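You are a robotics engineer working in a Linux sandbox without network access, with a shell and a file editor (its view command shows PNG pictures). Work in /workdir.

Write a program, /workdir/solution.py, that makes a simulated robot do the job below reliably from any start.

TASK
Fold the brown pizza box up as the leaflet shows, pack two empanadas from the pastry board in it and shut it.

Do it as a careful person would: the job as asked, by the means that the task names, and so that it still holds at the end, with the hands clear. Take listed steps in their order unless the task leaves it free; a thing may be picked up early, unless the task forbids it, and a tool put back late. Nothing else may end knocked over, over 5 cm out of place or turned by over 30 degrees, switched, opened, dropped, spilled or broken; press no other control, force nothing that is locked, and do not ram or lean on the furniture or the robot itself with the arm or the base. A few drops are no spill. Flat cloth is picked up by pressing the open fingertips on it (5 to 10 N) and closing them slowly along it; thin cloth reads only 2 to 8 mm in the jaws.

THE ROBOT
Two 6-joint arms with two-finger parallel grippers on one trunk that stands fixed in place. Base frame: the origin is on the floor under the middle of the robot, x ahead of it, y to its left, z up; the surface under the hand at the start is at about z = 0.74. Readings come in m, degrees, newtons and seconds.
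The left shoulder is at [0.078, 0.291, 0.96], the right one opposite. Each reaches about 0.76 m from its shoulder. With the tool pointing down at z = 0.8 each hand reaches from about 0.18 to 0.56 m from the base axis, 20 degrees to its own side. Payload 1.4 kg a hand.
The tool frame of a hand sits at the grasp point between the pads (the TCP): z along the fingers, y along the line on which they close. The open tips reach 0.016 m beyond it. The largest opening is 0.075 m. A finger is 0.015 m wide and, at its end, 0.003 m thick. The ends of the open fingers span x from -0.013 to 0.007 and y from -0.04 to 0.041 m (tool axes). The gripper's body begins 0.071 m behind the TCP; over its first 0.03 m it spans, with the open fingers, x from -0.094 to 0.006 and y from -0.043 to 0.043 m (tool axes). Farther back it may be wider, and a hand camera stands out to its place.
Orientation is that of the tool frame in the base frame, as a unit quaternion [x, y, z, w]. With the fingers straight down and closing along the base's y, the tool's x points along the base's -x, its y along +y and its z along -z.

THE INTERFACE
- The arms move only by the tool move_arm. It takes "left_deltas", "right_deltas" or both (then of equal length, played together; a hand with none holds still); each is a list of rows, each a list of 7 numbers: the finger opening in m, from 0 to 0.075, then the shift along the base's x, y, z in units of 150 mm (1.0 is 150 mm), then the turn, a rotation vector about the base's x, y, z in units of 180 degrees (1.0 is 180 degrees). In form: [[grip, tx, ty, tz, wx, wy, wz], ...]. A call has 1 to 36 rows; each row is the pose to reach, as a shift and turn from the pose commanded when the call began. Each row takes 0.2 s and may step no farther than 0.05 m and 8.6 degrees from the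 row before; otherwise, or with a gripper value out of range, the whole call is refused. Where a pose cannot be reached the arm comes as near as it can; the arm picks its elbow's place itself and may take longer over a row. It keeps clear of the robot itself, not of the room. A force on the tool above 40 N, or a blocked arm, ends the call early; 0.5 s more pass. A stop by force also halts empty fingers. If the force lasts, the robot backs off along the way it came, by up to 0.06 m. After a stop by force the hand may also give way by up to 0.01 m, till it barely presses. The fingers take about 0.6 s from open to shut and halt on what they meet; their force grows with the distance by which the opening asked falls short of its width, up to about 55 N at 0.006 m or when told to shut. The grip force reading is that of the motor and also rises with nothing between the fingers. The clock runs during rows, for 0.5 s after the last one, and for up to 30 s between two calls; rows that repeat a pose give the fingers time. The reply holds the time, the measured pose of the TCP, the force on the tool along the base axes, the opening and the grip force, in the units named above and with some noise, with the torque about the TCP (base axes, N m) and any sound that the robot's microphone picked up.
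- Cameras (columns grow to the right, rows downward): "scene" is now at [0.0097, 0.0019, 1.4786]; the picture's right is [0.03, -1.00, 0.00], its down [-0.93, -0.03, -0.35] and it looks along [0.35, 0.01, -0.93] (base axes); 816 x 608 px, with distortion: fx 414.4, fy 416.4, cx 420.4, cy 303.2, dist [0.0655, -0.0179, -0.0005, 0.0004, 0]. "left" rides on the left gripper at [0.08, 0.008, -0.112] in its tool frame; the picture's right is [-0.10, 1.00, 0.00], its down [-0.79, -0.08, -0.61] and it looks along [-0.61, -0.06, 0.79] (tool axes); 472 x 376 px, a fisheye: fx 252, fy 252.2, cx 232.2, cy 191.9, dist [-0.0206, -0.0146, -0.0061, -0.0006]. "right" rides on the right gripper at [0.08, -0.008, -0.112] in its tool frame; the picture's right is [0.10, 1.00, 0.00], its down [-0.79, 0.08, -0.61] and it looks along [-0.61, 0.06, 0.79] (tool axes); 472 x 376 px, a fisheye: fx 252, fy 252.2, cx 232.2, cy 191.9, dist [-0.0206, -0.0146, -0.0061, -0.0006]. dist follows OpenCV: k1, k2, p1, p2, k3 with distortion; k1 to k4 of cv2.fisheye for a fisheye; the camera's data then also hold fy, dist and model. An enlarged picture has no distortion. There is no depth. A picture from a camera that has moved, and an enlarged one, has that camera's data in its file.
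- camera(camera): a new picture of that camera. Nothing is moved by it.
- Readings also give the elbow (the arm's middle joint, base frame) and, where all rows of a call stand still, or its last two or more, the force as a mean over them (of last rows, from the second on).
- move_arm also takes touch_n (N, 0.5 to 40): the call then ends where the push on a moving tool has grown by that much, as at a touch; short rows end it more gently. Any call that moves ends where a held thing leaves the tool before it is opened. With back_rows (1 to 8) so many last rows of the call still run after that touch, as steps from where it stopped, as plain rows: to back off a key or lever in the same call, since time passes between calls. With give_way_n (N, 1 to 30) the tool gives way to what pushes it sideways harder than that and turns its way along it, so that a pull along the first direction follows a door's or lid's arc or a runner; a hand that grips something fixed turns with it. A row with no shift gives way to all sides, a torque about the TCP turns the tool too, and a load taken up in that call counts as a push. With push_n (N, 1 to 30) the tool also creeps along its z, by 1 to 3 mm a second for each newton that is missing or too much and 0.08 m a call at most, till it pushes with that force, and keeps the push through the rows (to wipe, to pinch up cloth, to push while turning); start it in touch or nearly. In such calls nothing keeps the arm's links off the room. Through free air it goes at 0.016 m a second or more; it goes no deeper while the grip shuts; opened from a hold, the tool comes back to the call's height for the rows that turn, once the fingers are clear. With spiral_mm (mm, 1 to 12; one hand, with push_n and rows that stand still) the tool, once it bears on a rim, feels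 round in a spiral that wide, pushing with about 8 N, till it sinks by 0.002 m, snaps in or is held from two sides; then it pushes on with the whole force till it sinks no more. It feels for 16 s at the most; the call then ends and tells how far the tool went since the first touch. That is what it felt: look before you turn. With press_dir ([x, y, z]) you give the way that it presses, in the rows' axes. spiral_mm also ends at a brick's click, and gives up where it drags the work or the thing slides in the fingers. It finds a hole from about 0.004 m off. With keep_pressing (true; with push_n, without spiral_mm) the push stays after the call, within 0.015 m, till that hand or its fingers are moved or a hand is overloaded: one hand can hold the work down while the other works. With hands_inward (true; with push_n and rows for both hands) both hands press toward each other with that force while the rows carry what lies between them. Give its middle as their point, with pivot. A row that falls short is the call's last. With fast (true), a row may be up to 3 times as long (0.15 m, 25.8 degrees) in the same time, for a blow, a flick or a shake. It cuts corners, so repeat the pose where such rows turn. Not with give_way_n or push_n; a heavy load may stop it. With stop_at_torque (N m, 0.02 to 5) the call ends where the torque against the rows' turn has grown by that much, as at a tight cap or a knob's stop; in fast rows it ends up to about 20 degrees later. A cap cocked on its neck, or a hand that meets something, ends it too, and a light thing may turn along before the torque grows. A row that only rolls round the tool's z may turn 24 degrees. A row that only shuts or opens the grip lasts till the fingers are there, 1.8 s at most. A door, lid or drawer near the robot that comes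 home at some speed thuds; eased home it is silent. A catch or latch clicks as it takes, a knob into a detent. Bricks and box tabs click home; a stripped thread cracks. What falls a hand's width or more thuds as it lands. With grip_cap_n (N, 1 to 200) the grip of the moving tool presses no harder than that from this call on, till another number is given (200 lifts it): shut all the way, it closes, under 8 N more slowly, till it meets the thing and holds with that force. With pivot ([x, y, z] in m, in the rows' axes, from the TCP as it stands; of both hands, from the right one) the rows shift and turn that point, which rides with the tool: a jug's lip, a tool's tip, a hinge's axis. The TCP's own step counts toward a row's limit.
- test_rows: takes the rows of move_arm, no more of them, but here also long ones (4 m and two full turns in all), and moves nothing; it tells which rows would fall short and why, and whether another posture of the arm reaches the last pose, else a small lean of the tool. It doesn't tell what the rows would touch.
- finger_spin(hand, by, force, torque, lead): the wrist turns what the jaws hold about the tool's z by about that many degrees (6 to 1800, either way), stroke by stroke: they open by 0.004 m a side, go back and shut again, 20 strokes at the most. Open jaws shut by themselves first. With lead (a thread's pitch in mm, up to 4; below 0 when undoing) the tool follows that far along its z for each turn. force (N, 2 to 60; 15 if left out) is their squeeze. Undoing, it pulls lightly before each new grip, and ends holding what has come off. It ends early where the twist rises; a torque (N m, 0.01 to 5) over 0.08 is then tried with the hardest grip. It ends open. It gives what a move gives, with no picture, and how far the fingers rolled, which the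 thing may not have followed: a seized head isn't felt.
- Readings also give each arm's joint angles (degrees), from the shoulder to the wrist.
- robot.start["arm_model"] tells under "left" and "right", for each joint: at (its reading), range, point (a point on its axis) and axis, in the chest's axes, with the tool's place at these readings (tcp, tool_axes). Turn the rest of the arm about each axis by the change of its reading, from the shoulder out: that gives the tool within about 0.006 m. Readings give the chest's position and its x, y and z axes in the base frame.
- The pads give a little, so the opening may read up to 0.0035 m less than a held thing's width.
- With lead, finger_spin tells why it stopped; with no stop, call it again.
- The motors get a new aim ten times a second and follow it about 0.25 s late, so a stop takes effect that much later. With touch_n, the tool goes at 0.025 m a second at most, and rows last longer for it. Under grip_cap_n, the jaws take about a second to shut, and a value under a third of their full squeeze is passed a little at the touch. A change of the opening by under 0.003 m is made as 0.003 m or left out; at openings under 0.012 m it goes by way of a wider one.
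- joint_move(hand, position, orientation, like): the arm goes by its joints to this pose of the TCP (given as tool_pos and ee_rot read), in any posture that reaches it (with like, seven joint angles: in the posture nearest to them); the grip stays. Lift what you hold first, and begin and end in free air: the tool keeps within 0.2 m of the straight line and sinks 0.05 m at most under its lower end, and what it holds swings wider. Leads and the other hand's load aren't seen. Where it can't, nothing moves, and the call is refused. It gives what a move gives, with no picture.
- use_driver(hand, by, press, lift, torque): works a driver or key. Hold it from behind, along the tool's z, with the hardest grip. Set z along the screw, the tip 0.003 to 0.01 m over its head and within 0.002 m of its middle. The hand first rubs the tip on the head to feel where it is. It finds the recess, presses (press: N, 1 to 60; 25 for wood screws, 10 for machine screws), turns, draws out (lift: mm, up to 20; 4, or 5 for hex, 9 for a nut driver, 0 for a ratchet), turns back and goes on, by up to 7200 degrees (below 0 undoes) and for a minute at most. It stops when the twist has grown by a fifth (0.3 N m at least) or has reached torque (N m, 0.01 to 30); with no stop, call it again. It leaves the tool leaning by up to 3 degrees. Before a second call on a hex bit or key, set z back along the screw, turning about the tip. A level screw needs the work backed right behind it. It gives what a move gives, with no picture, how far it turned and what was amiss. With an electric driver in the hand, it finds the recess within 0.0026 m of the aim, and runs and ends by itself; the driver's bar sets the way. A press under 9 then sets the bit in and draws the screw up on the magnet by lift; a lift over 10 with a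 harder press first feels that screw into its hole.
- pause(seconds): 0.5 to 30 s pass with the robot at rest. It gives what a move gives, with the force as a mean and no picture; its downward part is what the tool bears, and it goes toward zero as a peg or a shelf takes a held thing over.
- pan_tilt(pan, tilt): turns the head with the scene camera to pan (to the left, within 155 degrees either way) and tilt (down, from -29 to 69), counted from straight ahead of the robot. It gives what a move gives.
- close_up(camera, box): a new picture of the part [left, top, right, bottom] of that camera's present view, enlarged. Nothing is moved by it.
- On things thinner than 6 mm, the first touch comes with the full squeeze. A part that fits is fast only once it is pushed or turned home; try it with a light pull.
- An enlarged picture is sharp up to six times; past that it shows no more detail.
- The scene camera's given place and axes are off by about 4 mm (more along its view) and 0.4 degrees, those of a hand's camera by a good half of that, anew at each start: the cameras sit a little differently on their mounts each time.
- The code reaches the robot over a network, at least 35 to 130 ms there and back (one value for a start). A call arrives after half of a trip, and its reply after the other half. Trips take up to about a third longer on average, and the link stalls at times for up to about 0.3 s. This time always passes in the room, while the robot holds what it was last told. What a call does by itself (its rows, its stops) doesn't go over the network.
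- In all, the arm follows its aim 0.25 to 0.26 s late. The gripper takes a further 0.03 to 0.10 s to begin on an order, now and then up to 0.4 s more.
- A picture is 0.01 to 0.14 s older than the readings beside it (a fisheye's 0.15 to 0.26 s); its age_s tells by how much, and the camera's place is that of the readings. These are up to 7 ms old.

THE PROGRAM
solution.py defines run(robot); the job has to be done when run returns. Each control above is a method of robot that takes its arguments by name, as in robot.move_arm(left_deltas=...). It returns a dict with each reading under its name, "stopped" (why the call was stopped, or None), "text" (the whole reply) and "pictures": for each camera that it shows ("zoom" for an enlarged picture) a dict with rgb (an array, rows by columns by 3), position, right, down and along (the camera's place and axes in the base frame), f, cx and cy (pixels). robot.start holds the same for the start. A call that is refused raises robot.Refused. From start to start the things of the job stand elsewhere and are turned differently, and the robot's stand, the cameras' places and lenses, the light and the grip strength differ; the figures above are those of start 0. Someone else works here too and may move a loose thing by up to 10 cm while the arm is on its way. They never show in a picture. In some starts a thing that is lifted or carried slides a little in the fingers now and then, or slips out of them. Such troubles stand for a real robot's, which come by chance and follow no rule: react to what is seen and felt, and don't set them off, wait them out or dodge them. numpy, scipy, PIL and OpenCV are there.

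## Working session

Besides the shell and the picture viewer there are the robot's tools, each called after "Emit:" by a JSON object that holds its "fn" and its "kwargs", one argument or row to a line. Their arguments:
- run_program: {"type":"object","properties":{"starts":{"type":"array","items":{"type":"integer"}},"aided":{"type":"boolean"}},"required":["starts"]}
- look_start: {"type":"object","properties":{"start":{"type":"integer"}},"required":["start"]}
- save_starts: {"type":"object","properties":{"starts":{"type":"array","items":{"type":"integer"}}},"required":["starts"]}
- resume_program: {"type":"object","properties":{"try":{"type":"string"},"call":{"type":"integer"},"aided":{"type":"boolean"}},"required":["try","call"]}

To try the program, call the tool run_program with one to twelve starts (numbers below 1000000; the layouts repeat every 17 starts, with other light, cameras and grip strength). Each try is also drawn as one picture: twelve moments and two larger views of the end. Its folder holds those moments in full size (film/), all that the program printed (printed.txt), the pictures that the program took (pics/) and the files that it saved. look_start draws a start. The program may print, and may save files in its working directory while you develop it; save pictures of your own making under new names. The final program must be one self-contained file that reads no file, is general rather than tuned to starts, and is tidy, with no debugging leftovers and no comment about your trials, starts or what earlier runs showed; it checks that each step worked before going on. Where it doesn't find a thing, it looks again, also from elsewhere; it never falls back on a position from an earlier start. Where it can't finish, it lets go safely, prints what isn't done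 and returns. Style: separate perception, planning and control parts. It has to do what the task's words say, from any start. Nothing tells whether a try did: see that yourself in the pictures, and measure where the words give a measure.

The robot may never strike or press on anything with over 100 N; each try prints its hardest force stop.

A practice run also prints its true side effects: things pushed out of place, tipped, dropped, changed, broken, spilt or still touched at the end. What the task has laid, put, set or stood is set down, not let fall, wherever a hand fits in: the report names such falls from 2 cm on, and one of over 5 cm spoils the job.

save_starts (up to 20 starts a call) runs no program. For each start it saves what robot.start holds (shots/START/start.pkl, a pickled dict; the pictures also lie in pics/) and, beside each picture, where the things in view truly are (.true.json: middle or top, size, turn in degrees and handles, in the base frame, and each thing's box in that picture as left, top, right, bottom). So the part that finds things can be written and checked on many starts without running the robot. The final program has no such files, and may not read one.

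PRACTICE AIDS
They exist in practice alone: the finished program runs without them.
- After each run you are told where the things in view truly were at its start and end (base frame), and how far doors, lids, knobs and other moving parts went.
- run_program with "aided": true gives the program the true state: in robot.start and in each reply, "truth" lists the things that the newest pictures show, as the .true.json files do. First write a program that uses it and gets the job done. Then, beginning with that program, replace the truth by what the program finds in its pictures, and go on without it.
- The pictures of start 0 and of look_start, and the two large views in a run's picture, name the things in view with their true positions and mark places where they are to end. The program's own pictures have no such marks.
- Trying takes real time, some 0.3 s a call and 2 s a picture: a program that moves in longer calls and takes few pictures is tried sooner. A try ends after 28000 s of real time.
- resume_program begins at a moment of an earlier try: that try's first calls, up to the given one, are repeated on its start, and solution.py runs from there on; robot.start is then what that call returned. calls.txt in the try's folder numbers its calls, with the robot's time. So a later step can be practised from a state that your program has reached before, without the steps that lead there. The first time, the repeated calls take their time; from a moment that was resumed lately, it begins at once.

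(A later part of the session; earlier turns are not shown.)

```bash
cd /workdir && cat dev/env.py dev/hooks.py dev/build.py dev/sub.py
```

```text
import sys,os,pickle,json,time,numpy as np
sys.path.insert(0,'/workdir/dev'); import build
os.makedirs('/tmp/env',exist_ok=True); os.chdir('/tmp/env')
exec(compile(build.dev(dict(views=False)),'solution.py','exec'))
def start_of(st): return pickle.load(open(f'/workdir/shots/{st}/start.pkl','rb'))
class Free:
    def clear_of(s,*a): return True
    def on_table(s,*a): return True
def all_needs():
    needs,angles=[],{}
    for step in make_steps():
        needs+=[(step.what[:26]+f' {i}',step.teams,{**angles,**stage}) for i,stage in enumerate(step.stages)]
        angles={**angles,**step.result}
    return needs
def why(P,stroke,spare):
    arm,keys=P.arms[stroke.hand],stroke.keys(); out=[]
    aims=[stroke.hover(),*keys] if type(stroke).hover is not Stroke.hover else keys
    for i,aim in enumerate(aims):
        q=arm.chain.joints(aim.tcp,aim.axes); qp=arm.pushing(q,aim.wrench)
        for tag,qq,m in (('q',q,4+2*spare),('qp',qp,2+2*spare)):
            room=np.degrees(np.minimum(qq-arm.chain.limits[:,0],arm.chain.limits[:,1]-qq))
            if room.min()<m: out.append(f'k{i}:{tag}j{room.argmin()}={room.min():.0f}')
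        sh=Shape(arm.chain.linkage(q),aim.opening); sp=Shape(arm.chain.linkage(qp),aim.opening)
        if min(sh.shelf_gap,sp.shelf_gap)<8*spare: out.append(f'k{i}:shelf={min(sh.shelf_gap,sp.shelf_gap):.0f}')
        if not P.surroundings.clear_of(sh.hand,8+6*spare,stroke.at_food): out.append(f'k{i}:things')
        if not P.surroundings.on_table(sh.hand,5*spare): out.append(f'k{i}:offtable')
        b=aim.box or stroke.box
        if b.distance(sh.above_tips,stroke.touches)<0.8:
            out.append(f'k{i}:card '+','.join(f'{n}={b.distance(sh.above_tips,[m for m in PANELS if m!=n]):.1f}' for n in PANELS if n not in stroke.touches and b.distance(sh.above_tips,[m for m in PANELS if m!=n])<0.8))
    return out
def explain(P,teams,spare,n=3):
    for team in teams:
        ok=[]
        for role in team:
            role=sorted(role,key=lambda s:s.cost); good=[s for s in role if P.shapes(s,spare)]; ok.append(good)
            print('    role',type(role[0]).__name__,role[0].hand,len(good),'of',len(role))
            if not good:
                for s in role[:n]: print('       ',s,why(P,s,spare))
        if len(ok)==2 and all(ok):
            res=[]
            for a in ok[0][:8]:
                for b in ok[1][:8]:
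                    f,s=P.shapes(a,spare),P.shapes(b,spare)
                    g=[round(min(p.gap(q) for p,q in zip(x,y))) for x,y in itertools.zip_longest(f,s,fillvalue=s[-1])]; res.append((min(g),g,a,b))
            print('       best gap',max(res,key=lambda r:r[0]))
import glob
from PIL import Image, ImageDraw
def load_view(path):
    d=_load(path); v=d['view']; run=os.path.dirname(os.path.dirname(path))
    calls=[int(l.split()[0]) for l in open(run+'/calls.txt') if 'camera' in l or 'close_up' in l]
    fs=sorted((f for f in glob.glob(f"{run}/pics/*.png") if '/000_' not in f),key=lambda f:int(os.path.basename(f).split('_')[0]))
    v.rgb=np.array(Image.open(fs[calls.index(d['n'])]).convert('RGB')) if v.rgb is None else cv2.imdecode(v.rgb,1)
    bits,shape=v.hidden; v.hidden=np.unpackbits(bits)[:shape[0]*shape[1]].reshape(shape); return d
def views(pattern,tag=''):
    for p in sorted(glob.glob(f'/workdir/runs/{pattern}/views/*.pkl')):
        d=_load(p)
        if d['tag'].startswith(tag): d=load_view(p); d['path']=p; d['name']=p.split('/')[3][4:]+':'+str(d['n']); yield d
def bright(rgb):
    a=rgb.astype(float); g=min(2.5,max(1,235/np.percentile(a,99))); return (255*np.clip(a*g/255,0,1)**0.85).astype('u1')
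def overlay(view,box,colour=(0,255,0),img=None,k=1):
    if img is None:
        img=bright(view.rgb); img[view.hidden>0]=img[view.hidden>0]*0.7+(0,0,60); img=cv2.resize(img,None,fx=k,fy=k,interpolation=cv2.INTER_CUBIC)
    for c in box.corners().values():
        rim=np.vstack([np.linspace(a,b,5) for a,b in zip(c,np.roll(c,-1,0))])
        cv2.polylines(img,[np.round(((view.project(rim)+.5)*k-.5)*8).astype(np.int32)],True,colour,1,cv2.LINE_AA,shift=3)
    return img
def sheet(imgs,cols,W,path='/workdir/pics/s.png'):
    H=int(W*imgs[0][1].shape[0]/imgs[0][1].shape[1]); S=Image.new('RGB',(W*cols,H*((len(imgs)+cols-1)//cols)))
    for i,(name,im) in enumerate(imgs):
        im=Image.fromarray(np.ascontiguousarray(im)); k=min(W/im.width,H/im.height); im=im.resize((int(im.width*k),int(im.height*k)),Image.LANCZOS)
        ImageDraw.Draw(im).text((3,3),str(name),fill='yellow'); S.paste(im,(i%cols*W,i//cols*H))
    S.save(path)


# ================================ DEV HOOKS ================================
import pickle as _pickle, time as _time, os as _os, traceback as _tb
np.set_printoptions(precision=1, suppress=True, linewidth=200)
DEV = dict(truth=False, stop=None, resume=None, views=True)
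DEV.update(DEV_OPTIONS)
_S = dict(n=0, clock=0.0, truth={}, tbox=None, cpu=_time.process_time(), things=[], offset=None)
_NAMES = {"left side": "near side", "right side": "far side", "left front ear": "near front ear", "right front ear": "far front ear",
          "left back ear": "near back ear", "right back ear": "far back ear", "left lid wing": "near wing", "right lid wing": "far wing",
          "lid flap": "flap"}
_SHORT = {"near side": "NS", "far side": "FS", "near front ear": "NFE", "far front ear": "FFE", "near back ear": "NBE", "far back ear": "FBE",
          "near wing": "NW", "far wing": "FW", "flap": "FL", "front wall": "W", "wall top": "WT", "inner wall": "IW", "back wall": "BW", "lid": "L"}


def note(*a):
    with open("log.txt", "a") as f:
        print(_S["n"], f"{_S['clock']:.0f}s", " ".join(map(str, a)).replace("array", "").replace("np.float64", ""), file=f)


def _take_truth(reply):
    _S["clock"] = reply.get("clock", _S["clock"])
    fresh = {}
    for t in reply.get("truth", []) or []:
        name = t["name"].replace("brown pizza box", "").strip()
        if t["name"] == "brown pizza box":
            _S["tbox"] = np.array([1000 * t["centre"][0], 1000 * t["centre"][1], t["yaw"], t.get("tilt", 0)])
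        elif "now" in t and t["name"].startswith("brown pizza box"):
            fresh[_NAMES.get(name, name)] = t["now"]
    if reply.get("truth"):
        _S["truth"].update(fresh)
        _S["fresh"] = fresh
        _S["things"] = [t for t in reply["truth"] if not t["name"].startswith("brown pizza box")]


_call = Bot.call


def _dev_call(self, name, **arguments):
    cpu = _time.process_time() - _S["cpu"]
    if cpu > 4:
        note(f"cpu {cpu:.1f}")
    reply = _call(self, name, **arguments)
    _S["n"] += 1
    _take_truth(reply)
    for line in reply["text"].splitlines():
        if line.startswith("heard") or "short" in line:
            note("TEXT", line[:200])
    _S["cpu"] = _time.process_time()
    return reply


Bot.call = _dev_call


def _angles(angles):
    return " ".join(f"{_SHORT[k]}={v:.0f}" for k, v in sorted(angles.items()) if k in _SHORT and abs(v) > 0.45)


def _place():
    return "" if _S["tbox"] is None else f"|{_S['tbox'][0]:.0f},{_S['tbox'][1]:.0f},{_S['tbox'][2]:.0f}" + (f" tilt{_S['tbox'][3]}" if _S["tbox"][3] else "")


def note_move(bot, stroke):
    arm = bot.arms[stroke.hand]
    aim, pose = arm.aim, arm.pose
    note("  ", type(stroke).__name__, stroke.hand[0], "tip", stroke.box.local(pose.tcp + pose.axes @ TIP), "goal",
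         np.round(stroke.box.local(aim.tcp + aim.axes @ TIP)).astype(int), "F", np.round(aim.wrench[:3] @ stroke.box.axes).astype(int),
         f"R{arm.force:.0f} o{arm.opening:.0f}", _angles({k: v for k, v in _S.get("fresh", {}).items() if abs(v - _S.get("shown", {}).get(k, 0)) > 0.6}), _place())
    _S["shown"] = {**_S.get("shown", {}), **{k: v for k, v in _S.get("fresh", {}).items() if abs(v - _S.get("shown", {}).get(k, 0)) > 0.6}}


class _Pickler(_pickle.Pickler):
    def persistent_id(self, obj):
        if isinstance(obj, type) and globals().get(obj.__name__) is obj:
            return obj.__name__
        if obj is not None and obj is _S.get("robot"):
            return "ROBOT"


class _Unpickler(_pickle.Unpickler):
    def persistent_load(self, name):
        return _S.get("robot") if name == "ROBOT" else globals()[name]


def _dump(obj, path):
    with open(path, "wb") as f:
        _Pickler(f, 4).dump(obj)


def _load(path):
    with open(path, "rb") as f:
        return _Unpickler(f).load()


class _Stop(BaseException):
    pass


def note_step(job, step):
    _S["job"] = job
    note("STEP", step.what, "box", job.box.place, _angles(job.box.angles), "TRUE", _angles(_S["truth"]), _place())
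    if DEV["views"]:
        _dump((job, {k: v for k, v in _S.items() if k not in ("robot", "job")}), f"ck_{_S['n']}.pkl")
    if DEV["stop"] and DEV["stop"] in step.what:
        raise _Stop()


def note_look(job, tag, box, watch):
    fresh = _S.get("fresh", {})
    errors = " ".join(f"{_SHORT[k]}:{box.angles[k]:.0f}/{fresh[k]:.0f}" + "!" * int(abs(box.angles[k] - fresh[k]) > 5) if k in fresh else f"{_SHORT[k]}:{box.angles[k]:.0f}/?"
                      for k in (watch or {}))
    note(tag.upper(), box.place, errors, "" if _S["tbox"] is None else f"err{box.place - _S['tbox'][:3]}")
    if DEV["truth"] and (tag == "look" or watch):
        box.angles.update({k: v for k, v in _S["truth"].items() if k in (watch or {})})
        box._frames = None


def note_view(eyes, tag, view, box, watch=None, guess=None):
    if DEV["views"]:
        v = copy.copy(view)
        v.rgb, v.hidden = cv2.imencode('.png', view.rgb, [cv2.IMWRITE_PNG_COMPRESSION, 1])[1], (np.packbits(view.hidden), view.hidden.shape)
        _os.makedirs("views", exist_ok=True)
        _dump(dict(tag=tag, view=v, box=box, watch=watch, guess=guess, truth=dict(_S["truth"]), fresh=dict(_S.get("fresh", {})), tbox=_S["tbox"],
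                   things=_S["things"], n=_S["n"]), f"views/{_S['n']:03d}.pkl")


def note_tuck(stroke):
    job = _S.get("job")
    if job and DEV["views"]:
        note_view(job.eyes, "tuck", job.eyes.hand("right"), stroke.box.folded({"back wall": 90, "lid": 66}), {}, {})


def note_food(found):
    true = [(np.round(1000 * np.array(t["centre"])), round(t["yaw"] % 180)) for t in _S["things"] if t["name"] == "empanada"]
    note("empanadas", [(e.middle, e.foot, round(e.yaw)) for e in found], "TRUE", true)


Stroke.__repr__ = lambda self: f"{type(self).__name__}({self.hand}, {self.camera:.0f}, {self.lean})"
_relocate = Job.relocate


def _dev_relocate(self):
    if DEV["stop"] == "relocate":
        _dump((self, {k: v for k, v in _S.items() if k not in ("robot", "job")}), f"ck_{_S['n']}.pkl")
        raise _Stop()
    return _relocate(self)


Job.relocate = _dev_relocate
_run = run


def run(robot):
    _S["robot"] = robot
    _take_truth(robot.start)
    try:
        if DEV["resume"]:
            job, state = _load(DEV["resume"])
            _S.update(state)
            fresh = Job.__new__(Job)
            if DEV.get("steps", True):
                names = [s.what for s in job.steps]
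                job.steps = [s for s in make_steps() if s.what in names]
            for arm in job.bot.arms.values():
                arm.read(robot.start)
            exec(DEV.get("do", ""), globals(), dict(job=job))
            try:
                job.work()
            except GiveUp as reason:
                note("GAVE UP", reason)
                print("gave up", reason)
        else:
            _run(robot)
        note("END", "TRUE", _angles(_S["truth"]), _place())
    except _Stop:
        note("STOPPED")
    except Exception:
        note("CRASH", _tb.format_exc())
        print("CRASH", _tb.format_exc()[-400:])
import sys,re,ast
parts='a_base b_perception c_kinematics d_control d_eyes e_strokes f_planning g_job'.split()
src=''.join(open(f'/workdir/src/{p}.py').read() for p in parts)
def dev(options):
    return src+f'\nDEV_OPTIONS = {options!r}\n'+open('/workdir/dev/hooks.py').read()
def final():
    lines=[l for l in src.split('\n') if not re.search(r'\bnote(_\w+)?\(',l)]
    out='\n'.join(lines)
    out=re.sub(r'except Setback as setback:','except Setback:',out)
    ast.parse(out); assert 'dev_' not in out
    return out
if __name__=='__main__':
    if sys.argv[1:2]==['final']: text=final()
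    else:
        o={}
        for a in sys.argv[1:]:
            k,v=a.split('=',1); o[k]={'1':True,'0':False}.get(v,v)
        text=dev(o)
    ast.parse(text); open('/workdir/solution.py','w').write(text); print('built',text.count('\n'),'lines')
def sub(p,a,b,n=1):
    p={'A':'a_base','B':'b_perception','K':'c_kinematics','C':'d_control','Y':'d_eyes','S':'e_strokes','P':'f_planning','G':'g_job'}.get(p,p)
    p=p if '/' in p else f'/workdir/src/{p}.py'
    s=open(p).read(); assert s.count(a)>=1,(p,a); assert n!=1 or s.count(a)==1,(p,a,s.count(a)); open(p,'w').write(s.replace(a,b))
def between(p,a,b,new):
    p={'A':'a_base','B':'b_perception','K':'c_kinematics','C':'d_control','Y':'d_eyes','S':'e_strokes','P':'f_planning','G':'g_job'}.get(p,p)
    p=p if '/' in p else f'/workdir/src/{p}.py'
    s=open(p).read(); assert s.count(a)==1,(a,s.count(a)); i=s.index(a); j=s.index(b,i+1) if b else len(s); open(p,'w').write(s[:i]+new+s[j:])
```

```bash
cd /workdir && sed -n 1,420p src/e_strokes.py
```

```text
# ---------------------------------------------------------------------------------------
# Control: the strokes of one hand
# ---------------------------------------------------------------------------------------

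def leaning(lean):
    """The rotation that leans an upright thing's top toward (u, v) by so many degrees."""
    return from_rotvec(np.radians([-lean[1], lean[0], 0]))


class Stroke:
    """What one hand does, held with its camera at a bearing from u and its top leaning toward (u, v).

    `keys` are the poses by which the planner judges it; the hand is brought to `hover` before `run`.
    """

    touches = ()        # the panels that the fingers may meet above their tips
    at_food = False

    def __init__(self, hand, box, camera, lean, cost, **details):
        self.hand, self.box, self.camera, self.lean, self.cost = hand, box, camera, np.array(lean, float), cost
        self.__dict__.update(details)

    @property
    def stance(self):
        return type(self), self.hand, round(self.camera / 20), *np.round(self.lean / 8)

    def hover(self):
        return self.keys()[0]

    def axes(self, tilt=(0, 0)):
        return self.box.axes @ leaning(tilt) @ leaning(self.lean) @ turn(Z, self.camera - 180) @ DOWN

    def tip(self, axes, opening, finger):
        """From the TCP to the end of the finger that lies toward `finger` (u, v), or to between the two."""
        side = 0 if finger is None else np.sign(self.box.axes[:, :2] @ finger @ axes[:, 1])
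        return axes @ (TIP + side * opening / 2 * Y)

    def at(self, place, opening=0.0, finger=None, force=(0, 0, 0), rows=0, tilt=(0, 0), grip=None, folds=None,
           torque=(0, 0, 0)):
        """The aim that has that fingertip at a place on the box and pushing with `force`."""
        axes = self.axes(tilt)
        tip, force = self.tip(axes, opening, finger), self.box.axes @ force
        return Aim(self.box.point(place) - tip, axes, opening if grip is None else grip,
                   np.r_[force, cross(tip, force) + self.box.axes @ torque], rows, folds and self.box.folded(folds))

    def bearable(self, bot, wanted):
        """As much of that downward press as the hand, which already presses a little, can keep up."""
        arm = bot.arms[self.hand]
        return np.clip(LASTING_FORCE - arm.force - arm.aim.wrench[2], wanted - 6, wanted)

    def where(self, bot, finger=None):
        arm = bot.arms[self.hand]
        pose = arm.pose
        return self.box.local(pose.tcp + self.tip(pose.axes, arm.opening, finger))

    def go(self, bot, *aims, **options):
        kept = bot.move({self.hand: aims}, **options)
        note_move(bot, self)
        return kept

    def rise(self, bot, by, **options):
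        arm = bot.arms[self.hand]
        self.go(bot, Aim(arm.aim.tcp + arm.headroom(by) * Z, arm.aim.axes, arm.aim.opening), **options)


class Peer(Stroke):
    """Holds the hand's camera over a place."""

    def keys(self):
        return [self.at(self.place, WIDEST)]


class Hold(Stroke):
    """Presses the box down at a spot with the shut fingers."""

    def hover(self):
        return self.at((*self.spot, 80))

    def keys(self):
        return [self.at((*self.spot, CARD), force=(0, 0, -self.force), rows=3)]

    def run(self, bot):
        self.go(bot, self.at((*self.spot, 11)), self.at((*self.spot, CARD), rows=2), *self.keys())


class Drag(Stroke):
    """One of the two hands that slide the box through the places of `way` under their shut fingers."""

    PRESS, SLIDING = 13, 0.45
    level = CARD        # the card's height as this hand feels it

    def on(self, box, up=0, pull=None, rows=0):
        """The hand leans toward its shoulder as far as it must to reach."""
        reach = box.local(self.shoulder)[:2] - self.spot
        toward = reach / norm(reach)
        lean = self.lean + toward * max(0, (norm(reach) - 470) / 4.3 - self.lean @ toward)
        force = (0, 0, 0) if pull is None else pull @ box.axes - self.PRESS * Z
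        aim = Stroke(self.hand, box, self.camera, lean, 0).at((*self.spot, self.level + up), force=force, rows=rows)
        return replace(aim, box=box)

    def pull(self, box, goal):
        """This hand's share of what overcomes the friction under the two pressed panels."""
        spots = np.array([(*self.spot, 0), (*self.partner, 0)])
        feet = np.vstack([spots + 85 * X, spots - 85 * X])
        ways = goal.point(feet) - box.point(feet)
        frictions = self.PRESS * self.SLIDING / 2 * ways / np.maximum(np.linalg.norm(ways, axis=1), 1)[:, None]
        torque = np.cross(box.point(feet) - box.point(spots.mean(0)), frictions).sum(0)
        apart = box.axes @ (spots[0] - spots[1])
        return frictions.sum(0) / 2 + cross(torque, apart) / norm(apart) ** 2

    def keys(self):
        way = [self.box, *self.way]
        return [self.on(self.box, 72), *(self.on(box, pull=self.pull(*leg)) for leg in zip(way, way[1:]) for box in leg),
                self.on(way[-1], 72)]

    def toward(self, box, goal):
        steps = [box.placed(*place) for place in np.linspace(box.place, goal.place, 2 + int(box.way_to(goal) / 14))]
        aims = [self.on(b, pull=self.pull(a, b), rows=1) for a, b in zip(steps, steps[1:])]
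        return [self.on(box, pull=self.pull(*steps[:2]), rows=2), *aims]

    def felt_box(self, bot, partner):
        (a, b), (felt_a, felt_b) = (self.spot, partner.spot), (self.where(bot)[:2], partner.where(bot)[:2])
        turned = np.angle(complex(*(felt_a - felt_b)) / complex(*(a - b)), deg=True)
        origin = (felt_a + felt_b) / 2 - turn(Z, turned)[:2, :2] @ (a + b) / 2
        return self.box.placed(*self.box.point((*origin, 0))[:2], self.box.yaw + turned)

    def run(self, bot, partner):
        both, box, at_rest = (self, partner), self.box, np.zeros(3)
        bot.move({drag.hand: [drag.on(box, 20), drag.on(box, rows=3), drag.on(box, pull=at_rest, rows=3)]
                  for drag in both})
        for drag in both:
            drag.spot, drag.level = drag.where(bot)[:2], drag.where(bot)[2]
        for goal in self.way:
            lag = np.zeros(3)
            for _ in range(3):
                if box.way_to(goal) > 5:
                    beyond = goal.placed(*goal.place + 0.85 * lag)
                    bot.move({drag.hand: drag.toward(box, beyond) for drag in both})
                    box, self.level, partner.level = self.felt_box(bot, partner), self.where(bot)[2], partner.where(bot)[2]
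                    note("   drag", beyond.place, box.place, round(self.level), round(partner.level), _place())
                    lag = np.clip(beyond.place - box.place, (-20, -20, -8), (20, 20, 8))
        bot.move({drag.hand: [drag.on(box, pull=at_rest, rows=3), drag.on(box, 1, rows=3), drag.on(box, 72)]
                  for drag in both})


class Tow(Stroke):
    """Takes the box by the wall that stands at `spot` through the places of `way`."""

    def on_wall(self, box, z, opening, rows=0):
        aim = Stroke(self.hand, box, self.camera, self.lean, 0).at((*self.spot, z), opening, rows=rows)
        return replace(aim, box=box)

    def keys(self):
        return [self.on_wall(self.box, 85, 30), *(self.on_wall(box, 24, 30) for box in (self.box, *self.way)),
                self.on_wall(self.way[-1], 85, 30)]

    def run(self, bot):
        self.go(bot, self.on_wall(self.box, 24, 30))
        self.go(bot, self.on_wall(self.box, 24, SHUT, 8), cap=12)
        self.go(bot, *(self.on_wall(box, 24, SHUT) for box in self.way), speed=80, spin=15)
        self.go(bot, self.on_wall(self.way[-1], 24, 30, 4), self.on_wall(self.way[-1], 85, 30), cap=NO_CAP)


class FlapStroke(Stroke):
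    """A stroke across the crease of `panel`, `aside` from its middle; x counts outward from the crease."""

    def __init__(self, *stance, panel, aside):
        super().__init__(*stance)
        self.panel, self.touches = panel, (panel, "wall top") if panel == "inner wall" else (panel,)
        self.outward, self.length = PANELS[panel].outward[:2], PANELS[panel].length
        self.crease = PANELS[panel].hinge[:2] + aside * np.abs(self.outward[::-1])
        self.slid = 0.0     # how much farther out the crease is felt than it was seen

    @property
    def angle(self):
        return max(self.box.angles[self.panel], 0)

    def across(self, x, z, force=(0, 0), **details):
        return self.at((*self.crease + self.outward * (x + self.slid), z),
                       force=(*self.outward * force[0], force[1]), **details)

    def felt(self, bot, finger=None):
        place = self.where(bot, finger)
        return (place[:2] - self.crease) @ self.outward - self.slid, place[2]


class Pinch(FlapStroke):
    """One finger presses the card `inset` behind the crease; the other one closes on the flap's edge."""

    def pressing(self, inset, z, roll, opening, rows=0, force=0, grip=None, share=0):
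        """`share` is the part of the force that the outer finger bears."""
        return self.across(-inset, z, (0, -force), opening=opening, finger=-self.outward, rows=rows, grip=grip,
                           tilt=-roll * self.outward, torque=share * opening * cross(Z, (*self.outward, 0)))

    def underside(self, inset, angle, radius):
        """A point of the flap as seen from the pressing fingertip."""
        c, s = cos_sin(angle)
        return np.array([inset + radius * c + CARD / 2 * s, radius * s - CARD / 2 * (c + 1)])

    def roll_for(self, inset, angle, overlap=0):
        """The roll at which the closing finger reaches `overlap` past the flap's edge."""
        x, z = self.underside(inset, angle, self.length)
        return np.degrees(atan2(z, x) - asin(min(1, overlap / np.hypot(x, z))))

    def opening_for(self, inset, angle, roll):
        c, s = cos_sin(roll)
        x, z = self.underside(inset, angle, np.linspace(0, self.length, 90))
        return max((x * c + z * s)[np.r_[(z * c > x * s)[:-1], True]])

    def take_bearings(self, bot, angle):
        """With the edge between the fingers: the true inset."""
        inset = bot.arms[self.hand].opening + 0.7 - self.underside(0, angle, self.length)[0]
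        self.slid += inset + self.felt(bot, -self.outward)[0]
        return inset


class FirstLift(Pinch):
    """Takes a flat flap by its edge and rolls the hand, so that the flap stays a little off the table."""

    PRESS, SPAN, MOST = 27, 64, 40

    def keys(self):
        inset = 69 - self.length
        return [self.pressing(inset, 70, 0, WIDEST), self.pressing(inset - 11, CARD, -3, WIDEST, force=self.PRESS),
                self.pressing(inset - 11, CARD, 26, WIDEST, force=self.PRESS), self.lookout()]

    def lookout(self):
        """A small lift shows only in a view across the crease."""
        return self.pressing(110, 75, 0, WIDEST)

    def run(self, bot):
        inset, span = 69 - self.length, self.SPAN
        self.go(bot, self.pressing(inset, 10 + self.length * cos_sin(self.angle)[1], -2.5, WIDEST))
        bot.settle(self.hand, 2)
        # Pressing lightly, the inner finger draws the card up to the outer one, which stands on the table.
        self.go(bot, self.pressing(inset, CARD, -2.5, WIDEST, 2), self.pressing(inset, CARD, -2.5, WIDEST, 3, 12, share=5),
                self.pressing(inset - WIDEST + span, CARD, -2.7, span, 3, 12, share=5))
        inset, press = self.take_bearings(bot, self.angle), self.bearable(bot, self.PRESS)
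        self.go(bot, self.pressing(inset, CARD, -2.7, span, 4, press, share=5),
                self.pressing(inset, CARD, -2.7, span, 5, press, SHUT, 5), self.pressing(inset, CARD, -1, span, 2, press, SHUT),
                cap=8)
        if bot.arms[self.hand].opening < self.length + 5:
            raise Setback("the fingers missed the edge")
        inset, aims = self.take_bearings(bot, self.angle), []
        top = max(angle for angle in range(20, 51) if self.roll_for(inset, angle) <= 26)
        for angle in np.linspace(3, top, 6):
            roll = self.roll_for(inset, angle)
            aims.append(self.pressing(inset, CARD, roll, self.opening_for(inset, angle, roll), 1, press, SHUT))
        self.go(bot, *aims, cap=0.85 * press)
        self.go(bot, self.pressing(inset, CARD, roll, WIDEST, 3, 16),
                self.pressing(inset, CARD, 0.6 * roll, WIDEST, 2, 10), self.pressing(inset, 9, 0.3 * roll, WIDEST, 2),
                self.pressing(inset, 70, 0, WIDEST), self.lookout(), cap=NO_CAP)


class Curl(Pinch):
    """Bends a lifted flap further; a wing is then laid right over, so that it stays square."""

    PRESS, MOST = 26, 105

    @property
    def inset(self):
        return min(42, 68 - self.underside(0, self.angle, self.length)[0])

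    def keys(self):
        return [self.pressing(self.inset, 70, 0, WIDEST),
                *(self.pressing(self.inset, CARD, roll, WIDEST, force=self.PRESS) for roll in (-2, 25))]

    def run(self, bot):
        inset, edge = self.inset, self.underside(0, self.angle, self.length)[1]
        self.go(bot, self.pressing(inset, edge + 14, -2, WIDEST))
        bot.settle(self.hand)
        self.go(bot, *(self.pressing(inset, z, -2, WIDEST, rows, force)
                       for z, rows, force in ((8, 4, 0), (1, 2, 0), (1, 2, 2), (CARD, 2, 12))))
        press = self.bearable(bot, self.PRESS)
        self.go(bot, self.pressing(inset, CARD, -2, WIDEST, 2, press))
        if self.angle < 60:
            self.go(bot, self.pressing(inset, CARD, -2, WIDEST, 1, press, 50),
                    self.pressing(inset, CARD, 0, 69, 7, press, 50), cap=5)
            inset = self.take_bearings(bot, self.angle + 6)
            top, aims = max(angle for angle in range(10, 97) if self.roll_for(inset, angle, edge + 1) < 25), []
            for angle in np.linspace(self.angle + 6, top, 7)[1:]:
                roll = self.roll_for(inset, angle, edge + 1)
                opening = self.opening_for(inset, angle, roll)
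                aims.append(self.pressing(inset, CARD, roll, opening, 2, press, opening - 4))
            self.go(bot, *aims, cap=7)
            if top < 82 or self.panel == "flap":
                self.go(bot, self.pressing(inset, CARD, roll, 72, 3, press),
                        self.pressing(inset, CARD, 10, WIDEST, 2, press / 2), self.pressing(inset, 12, 0, WIDEST, 2),
                        self.pressing(inset, 75, 0, WIDEST), cap=NO_CAP)
                return
        else:
            self.go(bot, self.pressing(inset, CARD, 22, 62, 5, press))
        self.lay_over(bot, inset, press)

    def lay_over(self, bot, inset, press):
        aims = []
        for angle in (110, 125, 140, 155, 176):
            x, z = self.underside(inset, angle, 21)
            roll = min(22, np.degrees(atan2(z, x)))
            opening = self.opening_for(inset, angle, roll)
            aims.append(self.pressing(inset, CARD, roll, opening, 3, press))
        self.go(bot, *aims, cap=10)
        aims = []
        for angle in (160, 135, 120, 105, 90, 72):      # let back gently, or it springs too far
            x, z = self.underside(0, angle, 25 if aims else 21)
            aims.append(self.across(x, z + CARD, opening=34 if aims else opening, finger=self.outward, rows=3,
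                                    tilt=-5 * self.outward))
        self.go(bot, *aims)
        self.rise(bot, 55, cap=NO_CAP)


class Sweep(FlapStroke):
    """The shut fingers catch a lifted side, raise it and press it well over, so that it stays upright."""

    PEAK, FLEX = 148, 0.1       # the hand reads lower than it is by so many mm for each newton

    def __init__(self, *stance, **details):
        super().__init__(*stance, **details)
        self.touches += tuple(name for name in PANELS if PANELS[name].parent == self.panel)
        self.radius = 0.72 * self.length

    @staticmethod
    def push(angle, inward, onward):
        c, s = cos_sin(angle)
        return -inward * c - onward * s, -inward * s + onward * c

    def on_arc(self, angle, force, rows=0):
        c, s = cos_sin(angle)
        return self.across(self.radius * c + 3 * s, 2 + self.radius * s - 2 * c, self.push(angle - 8, 0, force),
                           rows=rows)

    def keys(self):
        return [self.across(self.length + 14, 75), self.across(self.length + 14, 2),
                self.across(self.length, 10, (-6, 2)), self.on_arc(100, 4), self.across(-28, 18, (-7, -20))]

    def reached(self, bot, force=0):
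        x, z = self.felt(bot)
        return np.degrees(acos(min(1, (x - 4) / self.length)) if x > 4 else atan2(z + self.FLEX * force - 3, x - 3))

    def run(self, bot):
        x, z = self.length * np.array(cos_sin(self.angle))
        under = min(max(z, 6), 11)
        z = max(z - under, 0)
        self.go(bot, self.across(x + 14, z + 9))
        bot.settle(self.hand, 1)
        self.go(bot, self.across(x + 14, z, (0, -1.5), rows=3), self.across(x + 3, z, (-2.5, -1.5), rows=3),
                self.across(x + 3, z, (-6 if self.angle < 25 else -2.5, 0), rows=3))
        if self.angle < 25 and self.felt(bot)[0] < x - 16:
            raise Setback("the fingers slid over the edge")
        for angles in ((22, 34), (46, 58), (70,)):
            aims = [self.across(self.length * cos_sin(angle)[0] + 4, self.length * cos_sin(angle)[1] - under,
                                self.push(angle, 6 * min(1, (85 - angle) / 45), 2.8), rows=2)
                    for angle in angles if angle > self.angle + 4]
            if aims:
                self.go(bot, *aims)
        force, goal = 3.9, None
        for _ in range(8):
            angle = self.reached(bot)
            if goal:    # what the hand still lags tells how much force was missing
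                stiffness = 0.17 + 0.33 * cos_sin(angle)[0] ** 2
                force = np.clip(force + 0.6 * np.radians(goal - angle) * self.radius * stiffness, 1, 8)
            if angle > 124:
                break
            goal = min(angle + 26, 134)
            self.go(bot, self.on_arc(goal, force, 3))
        self.go(bot, self.on_arc(142, force + 1, 3), self.on_arc(142, force + 1, 3))
        for force in (8, 11, 14, 17, 20):
            self.go(bot, self.across(-28.4, 18.3, (-0.35 * force, -force), rows=3))
            if self.reached(bot, force) > self.PEAK:
                break
        r = self.radius
        self.go(bot, self.across(-0.7 * r, 0.8 * r, (0, -1), rows=2), self.across(-0.3 * r, r, rows=3),
                self.across(14, r, rows=3), self.across(16, 80))


class EarFold(Stroke):
    """The shut fingers swing an ear in, low at its foot, and on till it nearly lies along its side.

    The hand turns along with the ear, by at most `swivel` to either side of its bearing.
    """

    def __init__(self, *stance, side, end, swivel):
        super().__init__(*stance)
        self.side, self.ear, self.swivel = side + " side", f"{side} {end} ear", swivel
        self.signs = np.array([SIDES[side], 1 if end == "back" else -1])
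        self.first = min(self.box.angles[self.ear] - 18, 50)

    def behind(self, angle, z=11, scoop=14, rows=2):
        c, s = cos_sin(angle)
        along, onward = self.signs * (-s, c), self.signs * (-c, -s)
        place = self.signs * (HALF_U, SIDE_V) + (PANELS[self.ear].length - 13) * along - 4 * onward
        camera = self.camera + np.clip(self.signs.prod() * (angle - 90), -self.swivel, self.swivel)
        return Stroke(self.hand, self.box, camera, self.lean, 0).at(
            (*place, z), force=(*onward * (angle > max(0, self.first)), 0), rows=rows, tilt=-scoop * onward,
            folds={self.ear: max(angle, self.first + 18) + 4, self.side: 88})

    def keys(self):
        return [self.behind(self.first, 85, 0, 0), *map(self.behind, (self.first, 20, 55, 90, 130, 168)),
                self.behind(65, 85, 0, 0)]

    def run(self, bot):
        self.go(bot, self.behind(self.first, rows=0))
        bot.settle(self.hand, 1)
        self.go(bot, *map(self.behind, np.linspace(self.first, 90, 7)[1:]))
        self.go(bot, *map(self.behind, np.linspace(90, 168, 5)[1:]))
        self.go(bot, *map(self.behind, (145, 120, 95, 75)), self.behind(65, 85, 0, 0))


class Straighten(FlapStroke):
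    """Pushes a side that has sagged back upright."""

    def __init__(self, *stance, **details):
        super().__init__(*stance, **details)
        self.touches = ()

    def keys(self):
        upright = {self.panel: 92}
        return [self.across(34, 80), self.across(30, 32), self.across(4, 32, (-3, 0), folds=upright)]
```

```bash
cd /workdir && sed -n 420,745p src/e_strokes.py
```

```text
        return [self.across(34, 80), self.across(30, 32), self.across(4, 32, (-3, 0), folds=upright)]

    def run(self, bot):
        self.go(bot, self.across(30, 32), self.across(4.5, 32, rows=3), self.across(1.5, 32, (-3, 0), rows=3))
        self.go(bot, self.across(5.5, 32, rows=3), self.across(18, 34, rows=3), self.across(18, 85))


class FrontWall(Stroke):
    """Rolls the front wall up and the inner wall over it, and presses its tabs into their slots."""

    touches = ("front wall", "wall top", "inner wall")
    INNER = np.array([0, 1])
    MIDDLE = -73        # of the finished wall

    def on(self, v, z, opening=0, force=(0, 0), rows=0):
        return self.at((0, v, z), opening, self.INNER, (0, *force), rows)

    def astride(self, z, opening, rows=0):
        return self.at((0, self.MIDDLE, z), opening, rows=rows)

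    def pinching(self, z, rows, press=0, roll=0, opening=10):
        """Rolled, the inner fingertip takes the inner wall's foot out to the slots and down."""
        return self.at((0, self.MIDDLE + 5, z), opening + 0.5 * roll, self.INNER, (0, -1.5, -press), rows, (0, roll), SHUT,
                       torque=(-180 * min(roll, 5), 0, 0))

    def under_edge(self, angle, inward, onward, under):
        c, s = cos_sin(angle)
        return self.on(-HALF_V - 91 * c, 91 * s - under, 0, (inward * c + onward * s, onward * c - inward * s), 2)

    def over(self, angle, opening, force, pull=0, radius=31):
        """The inner finger on the inner wall, which points `angle` from straight up; a pull bends the wall's top first."""
        (c, s), (half_c, half_s) = cos_sin(angle), cos_sin(angle / 2)
        return self.on(-HALF_V + WALL_TOP * half_s + radius * s - 3 * c, 44.7 + WALL_TOP * half_c + radius * c + 2 * s,
                       opening, (force * c + pull * s, pull * c - force * s), 3)

    def edge(self):
        return self.box.local(self.box.corners()["inner wall"][2:].mean(0))[1:]

    @property
    def rolled(self):
        return sum(self.box.angles[name] for name in self.touches)

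    def keys(self):
        v, z = self.edge()
        return [self.on(v - 14, max(85, z + 25)), self.on(v - 14, max(z - 12, 0)), self.over(0, 0, 4),
                self.over(105, 52, 5), self.astride(14, 34), self.pinching(14, 0, 20, 13), self.astride(90, WIDEST)]

    def run(self, bot):
        clicks = bot.clicks
        if self.rolled < 130:
            self.raise_wall(bot)
        if self.rolled < 245:
            self.roll_over(bot)
        else:
            self.go(bot, self.astride(14, 46))
        for _ in range(2):
            self.seat_tabs(bot)
            if bot.clicks < clicks + 2:
                self.drag_down(bot, clicks + 2)
            if bot.clicks > clicks:
                return self.level_top(bot)
        self.go(bot, self.astride(20, WIDEST, 5), self.astride(90, WIDEST))

    def raise_wall(self, bot):
        v, z = self.edge()
        reached, z = np.degrees(atan2(z, -HALF_V - v)), max(z - 12, 0)
        self.go(bot, self.on(v - 14, z + 9))
        bot.settle(self.hand, 1)
        self.go(bot, self.on(v - 14, z, 0, (0, -1.5), 3), self.on(v - 3, z, 0, (2.5, -1.5), 3),
                self.on(v - 3, z, 0, (5 if reached < 15 else 2, 0), 3))
        if reached < 15 and self.where(bot)[1] > v + 15:
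            raise Setback("the fingers slid over the edge")
        for part in (((10, 5, 1.2, 6), (18, 5, 1.2, 6), (27, 4, 1.2, 6)), ((38, 3, 1.6, 7), (50, 2, 1.6, 9)),
                     ((62, 1, 2, 12), (74, 1, 2, 12), (86, 1, 2, 12))):
            if part[-1][0] > reached + 3:
                self.go(bot, *(self.under_edge(*row) for row in part if row[0] > reached + 3))
        self.go(bot, self.over(20, 0, 3.5))

    def roll_over(self, bot):
        """A wall that leans in swings the ears under the inner wall; easing it outward lets them back."""
        for row in ((45, 20, 3.4, 0.2, 28), (68, 40, 3.7, -0.5, 28), (78, 46, 3.7, -1.5, 26), (90, 52, 4.1, 0.5, 28),
                    (105, 52, 4.4, 1.8, 29), (122, 46, 4.6, 1.3, 31)):
            self.go(bot, self.over(*row))
        for pull in (-2.5, -4, None):
            if self.where(bot)[2] < 43:
                break
            if pull is None:
                raise Setback("the inner wall does not go down")
            self.go(bot, self.over(85, 46, 2, pull, 26), self.over(105, 46, 4.4, pull / 2, 28), self.over(122, 46, 4.6))
        self.go(bot, self.over(140, 36, 4.7, 0.7, 33), self.over(160, 26, 4, 0, 35))

    def seat_tabs(self, bot):
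        for cap in (30, 45):
            self.go(bot, self.pinching(14, 3, -1, opening=14), self.pinching(14, 5, -1), cap=cap)
            if bot.arms[self.hand].opening < 10.5:
                break
        if bot.arms[self.hand].opening < 5:
            raise Setback("the wall is not between the fingers")
        for roll, press in ((5, 3), (9, 12), (13, 18)):
            self.go(bot, self.pinching(14, 3, press, roll))
        self.go(bot, self.pinching(14, 4, 8, 5), self.pinching(14, 4))
        self.go(bot, self.astride(14, 16, 5), self.astride(14, 34, 4))

    def drag_down(self, bot, clicks):
        """Lets the pinching fingers slide down the doubled wall."""
        self.go(bot, self.astride(27, 24), speed=40)
        self.go(bot, self.pinching(27, 8), cap=12)
        for force in (10, 17, 23):
            self.go(bot, self.pinching(18, 4, force))
            if bot.clicks >= clicks:
                break
        z = self.where(bot)[2]
        self.go(bot, self.pinching(z, 3), self.astride(z, 30, 4), cap=12)

    def level_top(self, bot):
        self.go(bot, self.astride(62, 30, 5), self.on(-72, 60, rows=5), cap=NO_CAP)
        bot.settle(self.hand, 2)
        self.go(bot, *(self.on(-72, 47, 0, (0, -force), 4) for force in (4, 10, 15)))
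        self.go(bot, self.on(-72, 48, rows=3), self.on(-72, 85))


class RaiseLid(Stroke):
    """Takes the lid by a wing and swings it up and back again, which creases the back wall."""

    def __init__(self, *stance, side):
        super().__init__(*stance)
        self.sign, self.touches = SIDES[side], (side + " wing",)

    def on_wing(self, angle, opening, rows=0, pull=0, up=22):
        c, s = cos_sin(angle)
        force = np.array([0, pull * c - 0.7 * s, pull * s + 0.7 * c]) * (pull > 0)
        return self.at((self.sign * LID_U, HALF_V + 146 * c - up * s, 146 * s + up * c - 6.5), opening,
                       force=force, rows=rows, folds={"back wall": min(angle, 90)} if angle else None)

    def keys(self):
        return [self.on_wing(0, 36, up=88), self.on_wing(0, 36, up=20),
                *(self.on_wing(angle, 10) for angle in (30, 54, 75, 96)), self.on_wing(54, 36, up=70)]

    def run(self, bot):
        self.go(bot, self.on_wing(0, 36, up=20))
        held = self.go(bot, self.on_wing(0, SHUT, 8), cap=7)
        for angles in ((6, 14, 24, 34), (46, 58, 70), (80, 90, 96)):
            held = held and self.go(bot, *(self.on_wing(angle, SHUT, 2, 1) for angle in angles))
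        if held:
            self.go(bot, *(self.on_wing(angle, SHUT, 2, pull) for angle, pull in ((88, 1), (76, 0.5), (64, 0), (54, 0))))
        aim = bot.arms[self.hand].aim
        self.go(bot, Aim(aim.tcp, aim.axes, 36, rows=6), cap=NO_CAP)
        self.rise(bot, 80)


class Carrying(Stroke):
    """Holds an empanada by its long sides. The lean is toward the camera's side, and to the left of that."""

    CARRY = 66

    def __init__(self, hand, box, camera, lean, cost, **details):
        super().__init__(hand, box, camera, turn(Z, camera)[:2, :2] @ lean, cost, **details)
        self.grasp = lean
        self.tips_up = 4.5 + 25 * abs(cos_sin(lean[1])[1])


class Place(Carrying):
    """Sets the empanada down along the box, at `spot`."""

    def over(self, up, opening, rows=0):
        return self.at((*self.spot, CARD + self.tips_up + up), opening, rows=rows)

    def hover(self):
        return self.over(self.CARRY - 7, SHUT)

    def keys(self):
        return [self.over(self.CARRY - 7, 56), self.over(0, 56)]

    def run(self, bot):
        if not self.go(bot, self.over(4, SHUT), speed=80):
            raise Setback("the empanada slipped")
        bot.settle(self.hand)
        opening = bot.arms[self.hand].opening + 9
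        self.go(bot, self.over(-1, SHUT, 2), self.over(-1, opening, 4))
        self.go(bot, self.over(68, opening), speed=80, cap=NO_CAP)


class Fetch(Carrying):
    """Takes an empanada gently and carries it to where `place` begins; its bearing counts in the room."""

    at_food = True

    def around(self, up, opening, rows=0):
        axes = leaning(self.lean) @ turn(Z, self.camera - 180) @ DOWN
        return Aim(np.r_[self.empanada.middle, self.empanada.foot + self.tips_up + up] - axes @ TIP, axes, opening,
                   rows=rows)

    def lifted(self):
        return self.around(self.box.origin[2] + self.CARRY - 4 - self.empanada.foot, SHUT)

    def keys(self):
        start, end = self.lifted(), self.place.hover()
        rotation = to_rotvec(end.axes @ start.axes.T)
        return [self.around(65, WIDEST), self.around(0, WIDEST),
                *(Aim(start.tcp + t * (end.tcp - start.tcp), from_rotvec(t * rotation) @ start.axes, 44)
                  for t in (0.2, 0.4, 0.6, 0.8))]

    def aim_at(self, empanada):
        self.empanada, self.camera = empanada, self.camera + wrap(2 * (empanada.yaw - self.camera)) / 2
        self.lean = turn(Z, self.camera)[:2, :2] @ self.grasp

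    def holds(self, bot):
        return 28 < bot.arms[self.hand].opening < 62

    def run(self, bot):
        self.go(bot, self.around(36, WIDEST))
        bot.settle(self.hand)
        self.go(bot, self.around(0, WIDEST), speed=80)
        bot.settle(self.hand, 2)
        self.go(bot, self.around(0, SHUT, 12), cap=3)
        if not self.holds(bot):
            self.let_go(bot)
            raise Setback("the empanada is not in the fingers")
        for aim, speed in ((self.lifted(), 80), (self.place.hover(), 120)):
            if not (self.go(bot, aim, speed=speed) and self.holds(bot)):
                raise Setback("the empanada slipped")

    def put_back(self, bot):
        if self.go(bot, self.lifted(), self.around(1, SHUT), speed=100):
            self.let_go(bot)

    def let_go(self, bot):
        self.go(bot, self.around(0, WIDEST, 4), self.around(65, WIDEST))


class LidPush(Stroke):
    """The shut fingers lead the lid over by its edge, hold it ajar close to its crease, and press it home.

    Its `swing` is the lid's angle to the table: 0 flat open, 180 shut.
    """

    touches = ("lid", "flap")
    AJAR, NEAR, OVERLAP = 156, 55, 26

    def on(self, swing, along=None, force=(0, 0), rows=0, off=0, up=0):
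        first = self.box.swing
        wall = np.interp(swing, (first, max(first + 20, 90)), (self.box.angles["back wall"], 90))
        lid, finger = np.array([cos_sin(swing), cos_sin(max(swing, 90 - self.lean[1]))])
        v, z = ((HALF_V, CARD / 2 + up) + WALL * np.array(cos_sin(wall)) + 3 * np.array(cos_sin(swing - 90))
                + (along * lid if along else LID_LENGTH * lid - self.OVERLAP * finger)
                + off * np.array(cos_sin(max(swing - 90, 0))))
        return self.at((0, v, z), force=(0, *force), rows=rows, folds={"back wall": wall, "lid": swing - wall})

    def holding(self, swing, press, against=0, rows=3):
        return self.on(swing, self.NEAR, (-0.5 - against, -press), rows)

    def keys(self):
        first = self.box.swing
        return [self.on(first, off=30, up=45), self.on(first, off=22), self.on(max(first, 90), force=(-1, 0)),
                self.on(152, force=(-1, -2)), self.holding(self.AJAR, 3, 2), self.holding(180, 16, 2)]

    def run(self, bot, tuck):
        if self.box.swing < 168:
            self.lead_over(bot)
            tuck.push_in(bot, self, self.hold_ajar(bot))
        else:
            self.go(bot, self.holding(self.AJAR, 0, rows=0))
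        self.go(bot, self.holding(178, 10, 1, 4), self.holding(180, 16, 2, 4), self.holding(180, 16, 2))
        self.go(bot, self.holding(180, 0, rows=4), self.holding(170, 0), self.on(170, self.NEAR, up=50))

    def lead_over(self, bot):
        first = self.box.swing
        self.go(bot, self.on(first, off=22))
        self.go(bot, *(self.on(swing, force=(-0.9, -np.interp(swing, (90, 125), (0, 1.3))), rows=2 + (swing > 90))
                       for swing in np.arange(first, 130, 12)), self.on(max(first, 130), force=(-0.9, -1.3), rows=2))
        for press in (1.3, 3, 5):
            self.go(bot, self.on(150, force=(-0.9, -press), rows=7))
            if self.where(bot)[2] < 118:
                return
        raise Setback("a wing is caught on a side")

    def hold_ajar(self, bot):
        """Returns the press that holds the lid there."""
        press, height = 1.5, WALL + 1.5 * CARD + self.NEAR * cos_sin(self.AJAR)[1]
        self.go(bot, self.holding(self.AJAR, press, -1, 10))
        for _ in range(2):
            press = np.clip(press + 0.4 * (self.where(bot)[2] - height), -2, 5)
            self.go(bot, self.holding(self.AJAR, press))
        return press


class Tuck(Stroke):
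    """The shut fingers stand before the box, so that it cannot slide; then they guide the lid's flap in."""

    touches = (*FrontWall.touches, "flap")

    def on(self, v, z, force=0, rows=0, back=0):
        return self.at((0, v, z), force=(0, force, 0), rows=rows, tilt=(0, -back))

    def hover(self):
        return self.on(-110, 85, back=15)

    def keys(self):
        return [*[self.on(-82, 32, back=15)] * 4, self.on(-58, 54, 4), self.on(-66, 50, 3)]

    def run(self, bot):
        self.go(bot, self.on(-98, 34, back=15), self.on(-82, 32, back=15))

    def push_in(self, bot, lid, press):
        def both(v, z, force, swing, press):
            bot.move({self.hand: [self.on(v + slid(), z, force, 4)], lid.hand: [lid.holding(swing, press, 0.55 * force, 4)]})
            note_move(bot, self)
            note_move(bot, lid)

        def slid():
            return max(0, lid.where(bot)[1] - anchor)

        anchor = lid.where(bot)[1]
        edge = self.box.folded({"back wall": 90, "lid": lid.AJAR - 90}).corners()["flap"][2]
        top = max(self.box.local(edge)[2] - 20, 54)
        self.go(bot, self.on(-94, 40, back=15), self.on(-97, top))
        bot.settle(self.hand, 1)
        note_tuck(self)
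        for v, share, force in ((-80, 0.1, 0.8), (-68, 0.6, 2), (-58, 1, 3)):
            both(v, top + share * (54 - top), force, lid.AJAR, press + share)
        while self.where(bot)[1] - slid() < -62 and force < 7:
            force += 1
            both(-58, 54, force, lid.AJAR, press + 1)
        for v, swing, press in ((-60, 165, 5), (-63, 172, 9), (-65, 175, 13)):
            both(v, 50, force, swing, press)
        self.go(bot, self.on(-76, 52, rows=4), self.on(-110, 70))
```

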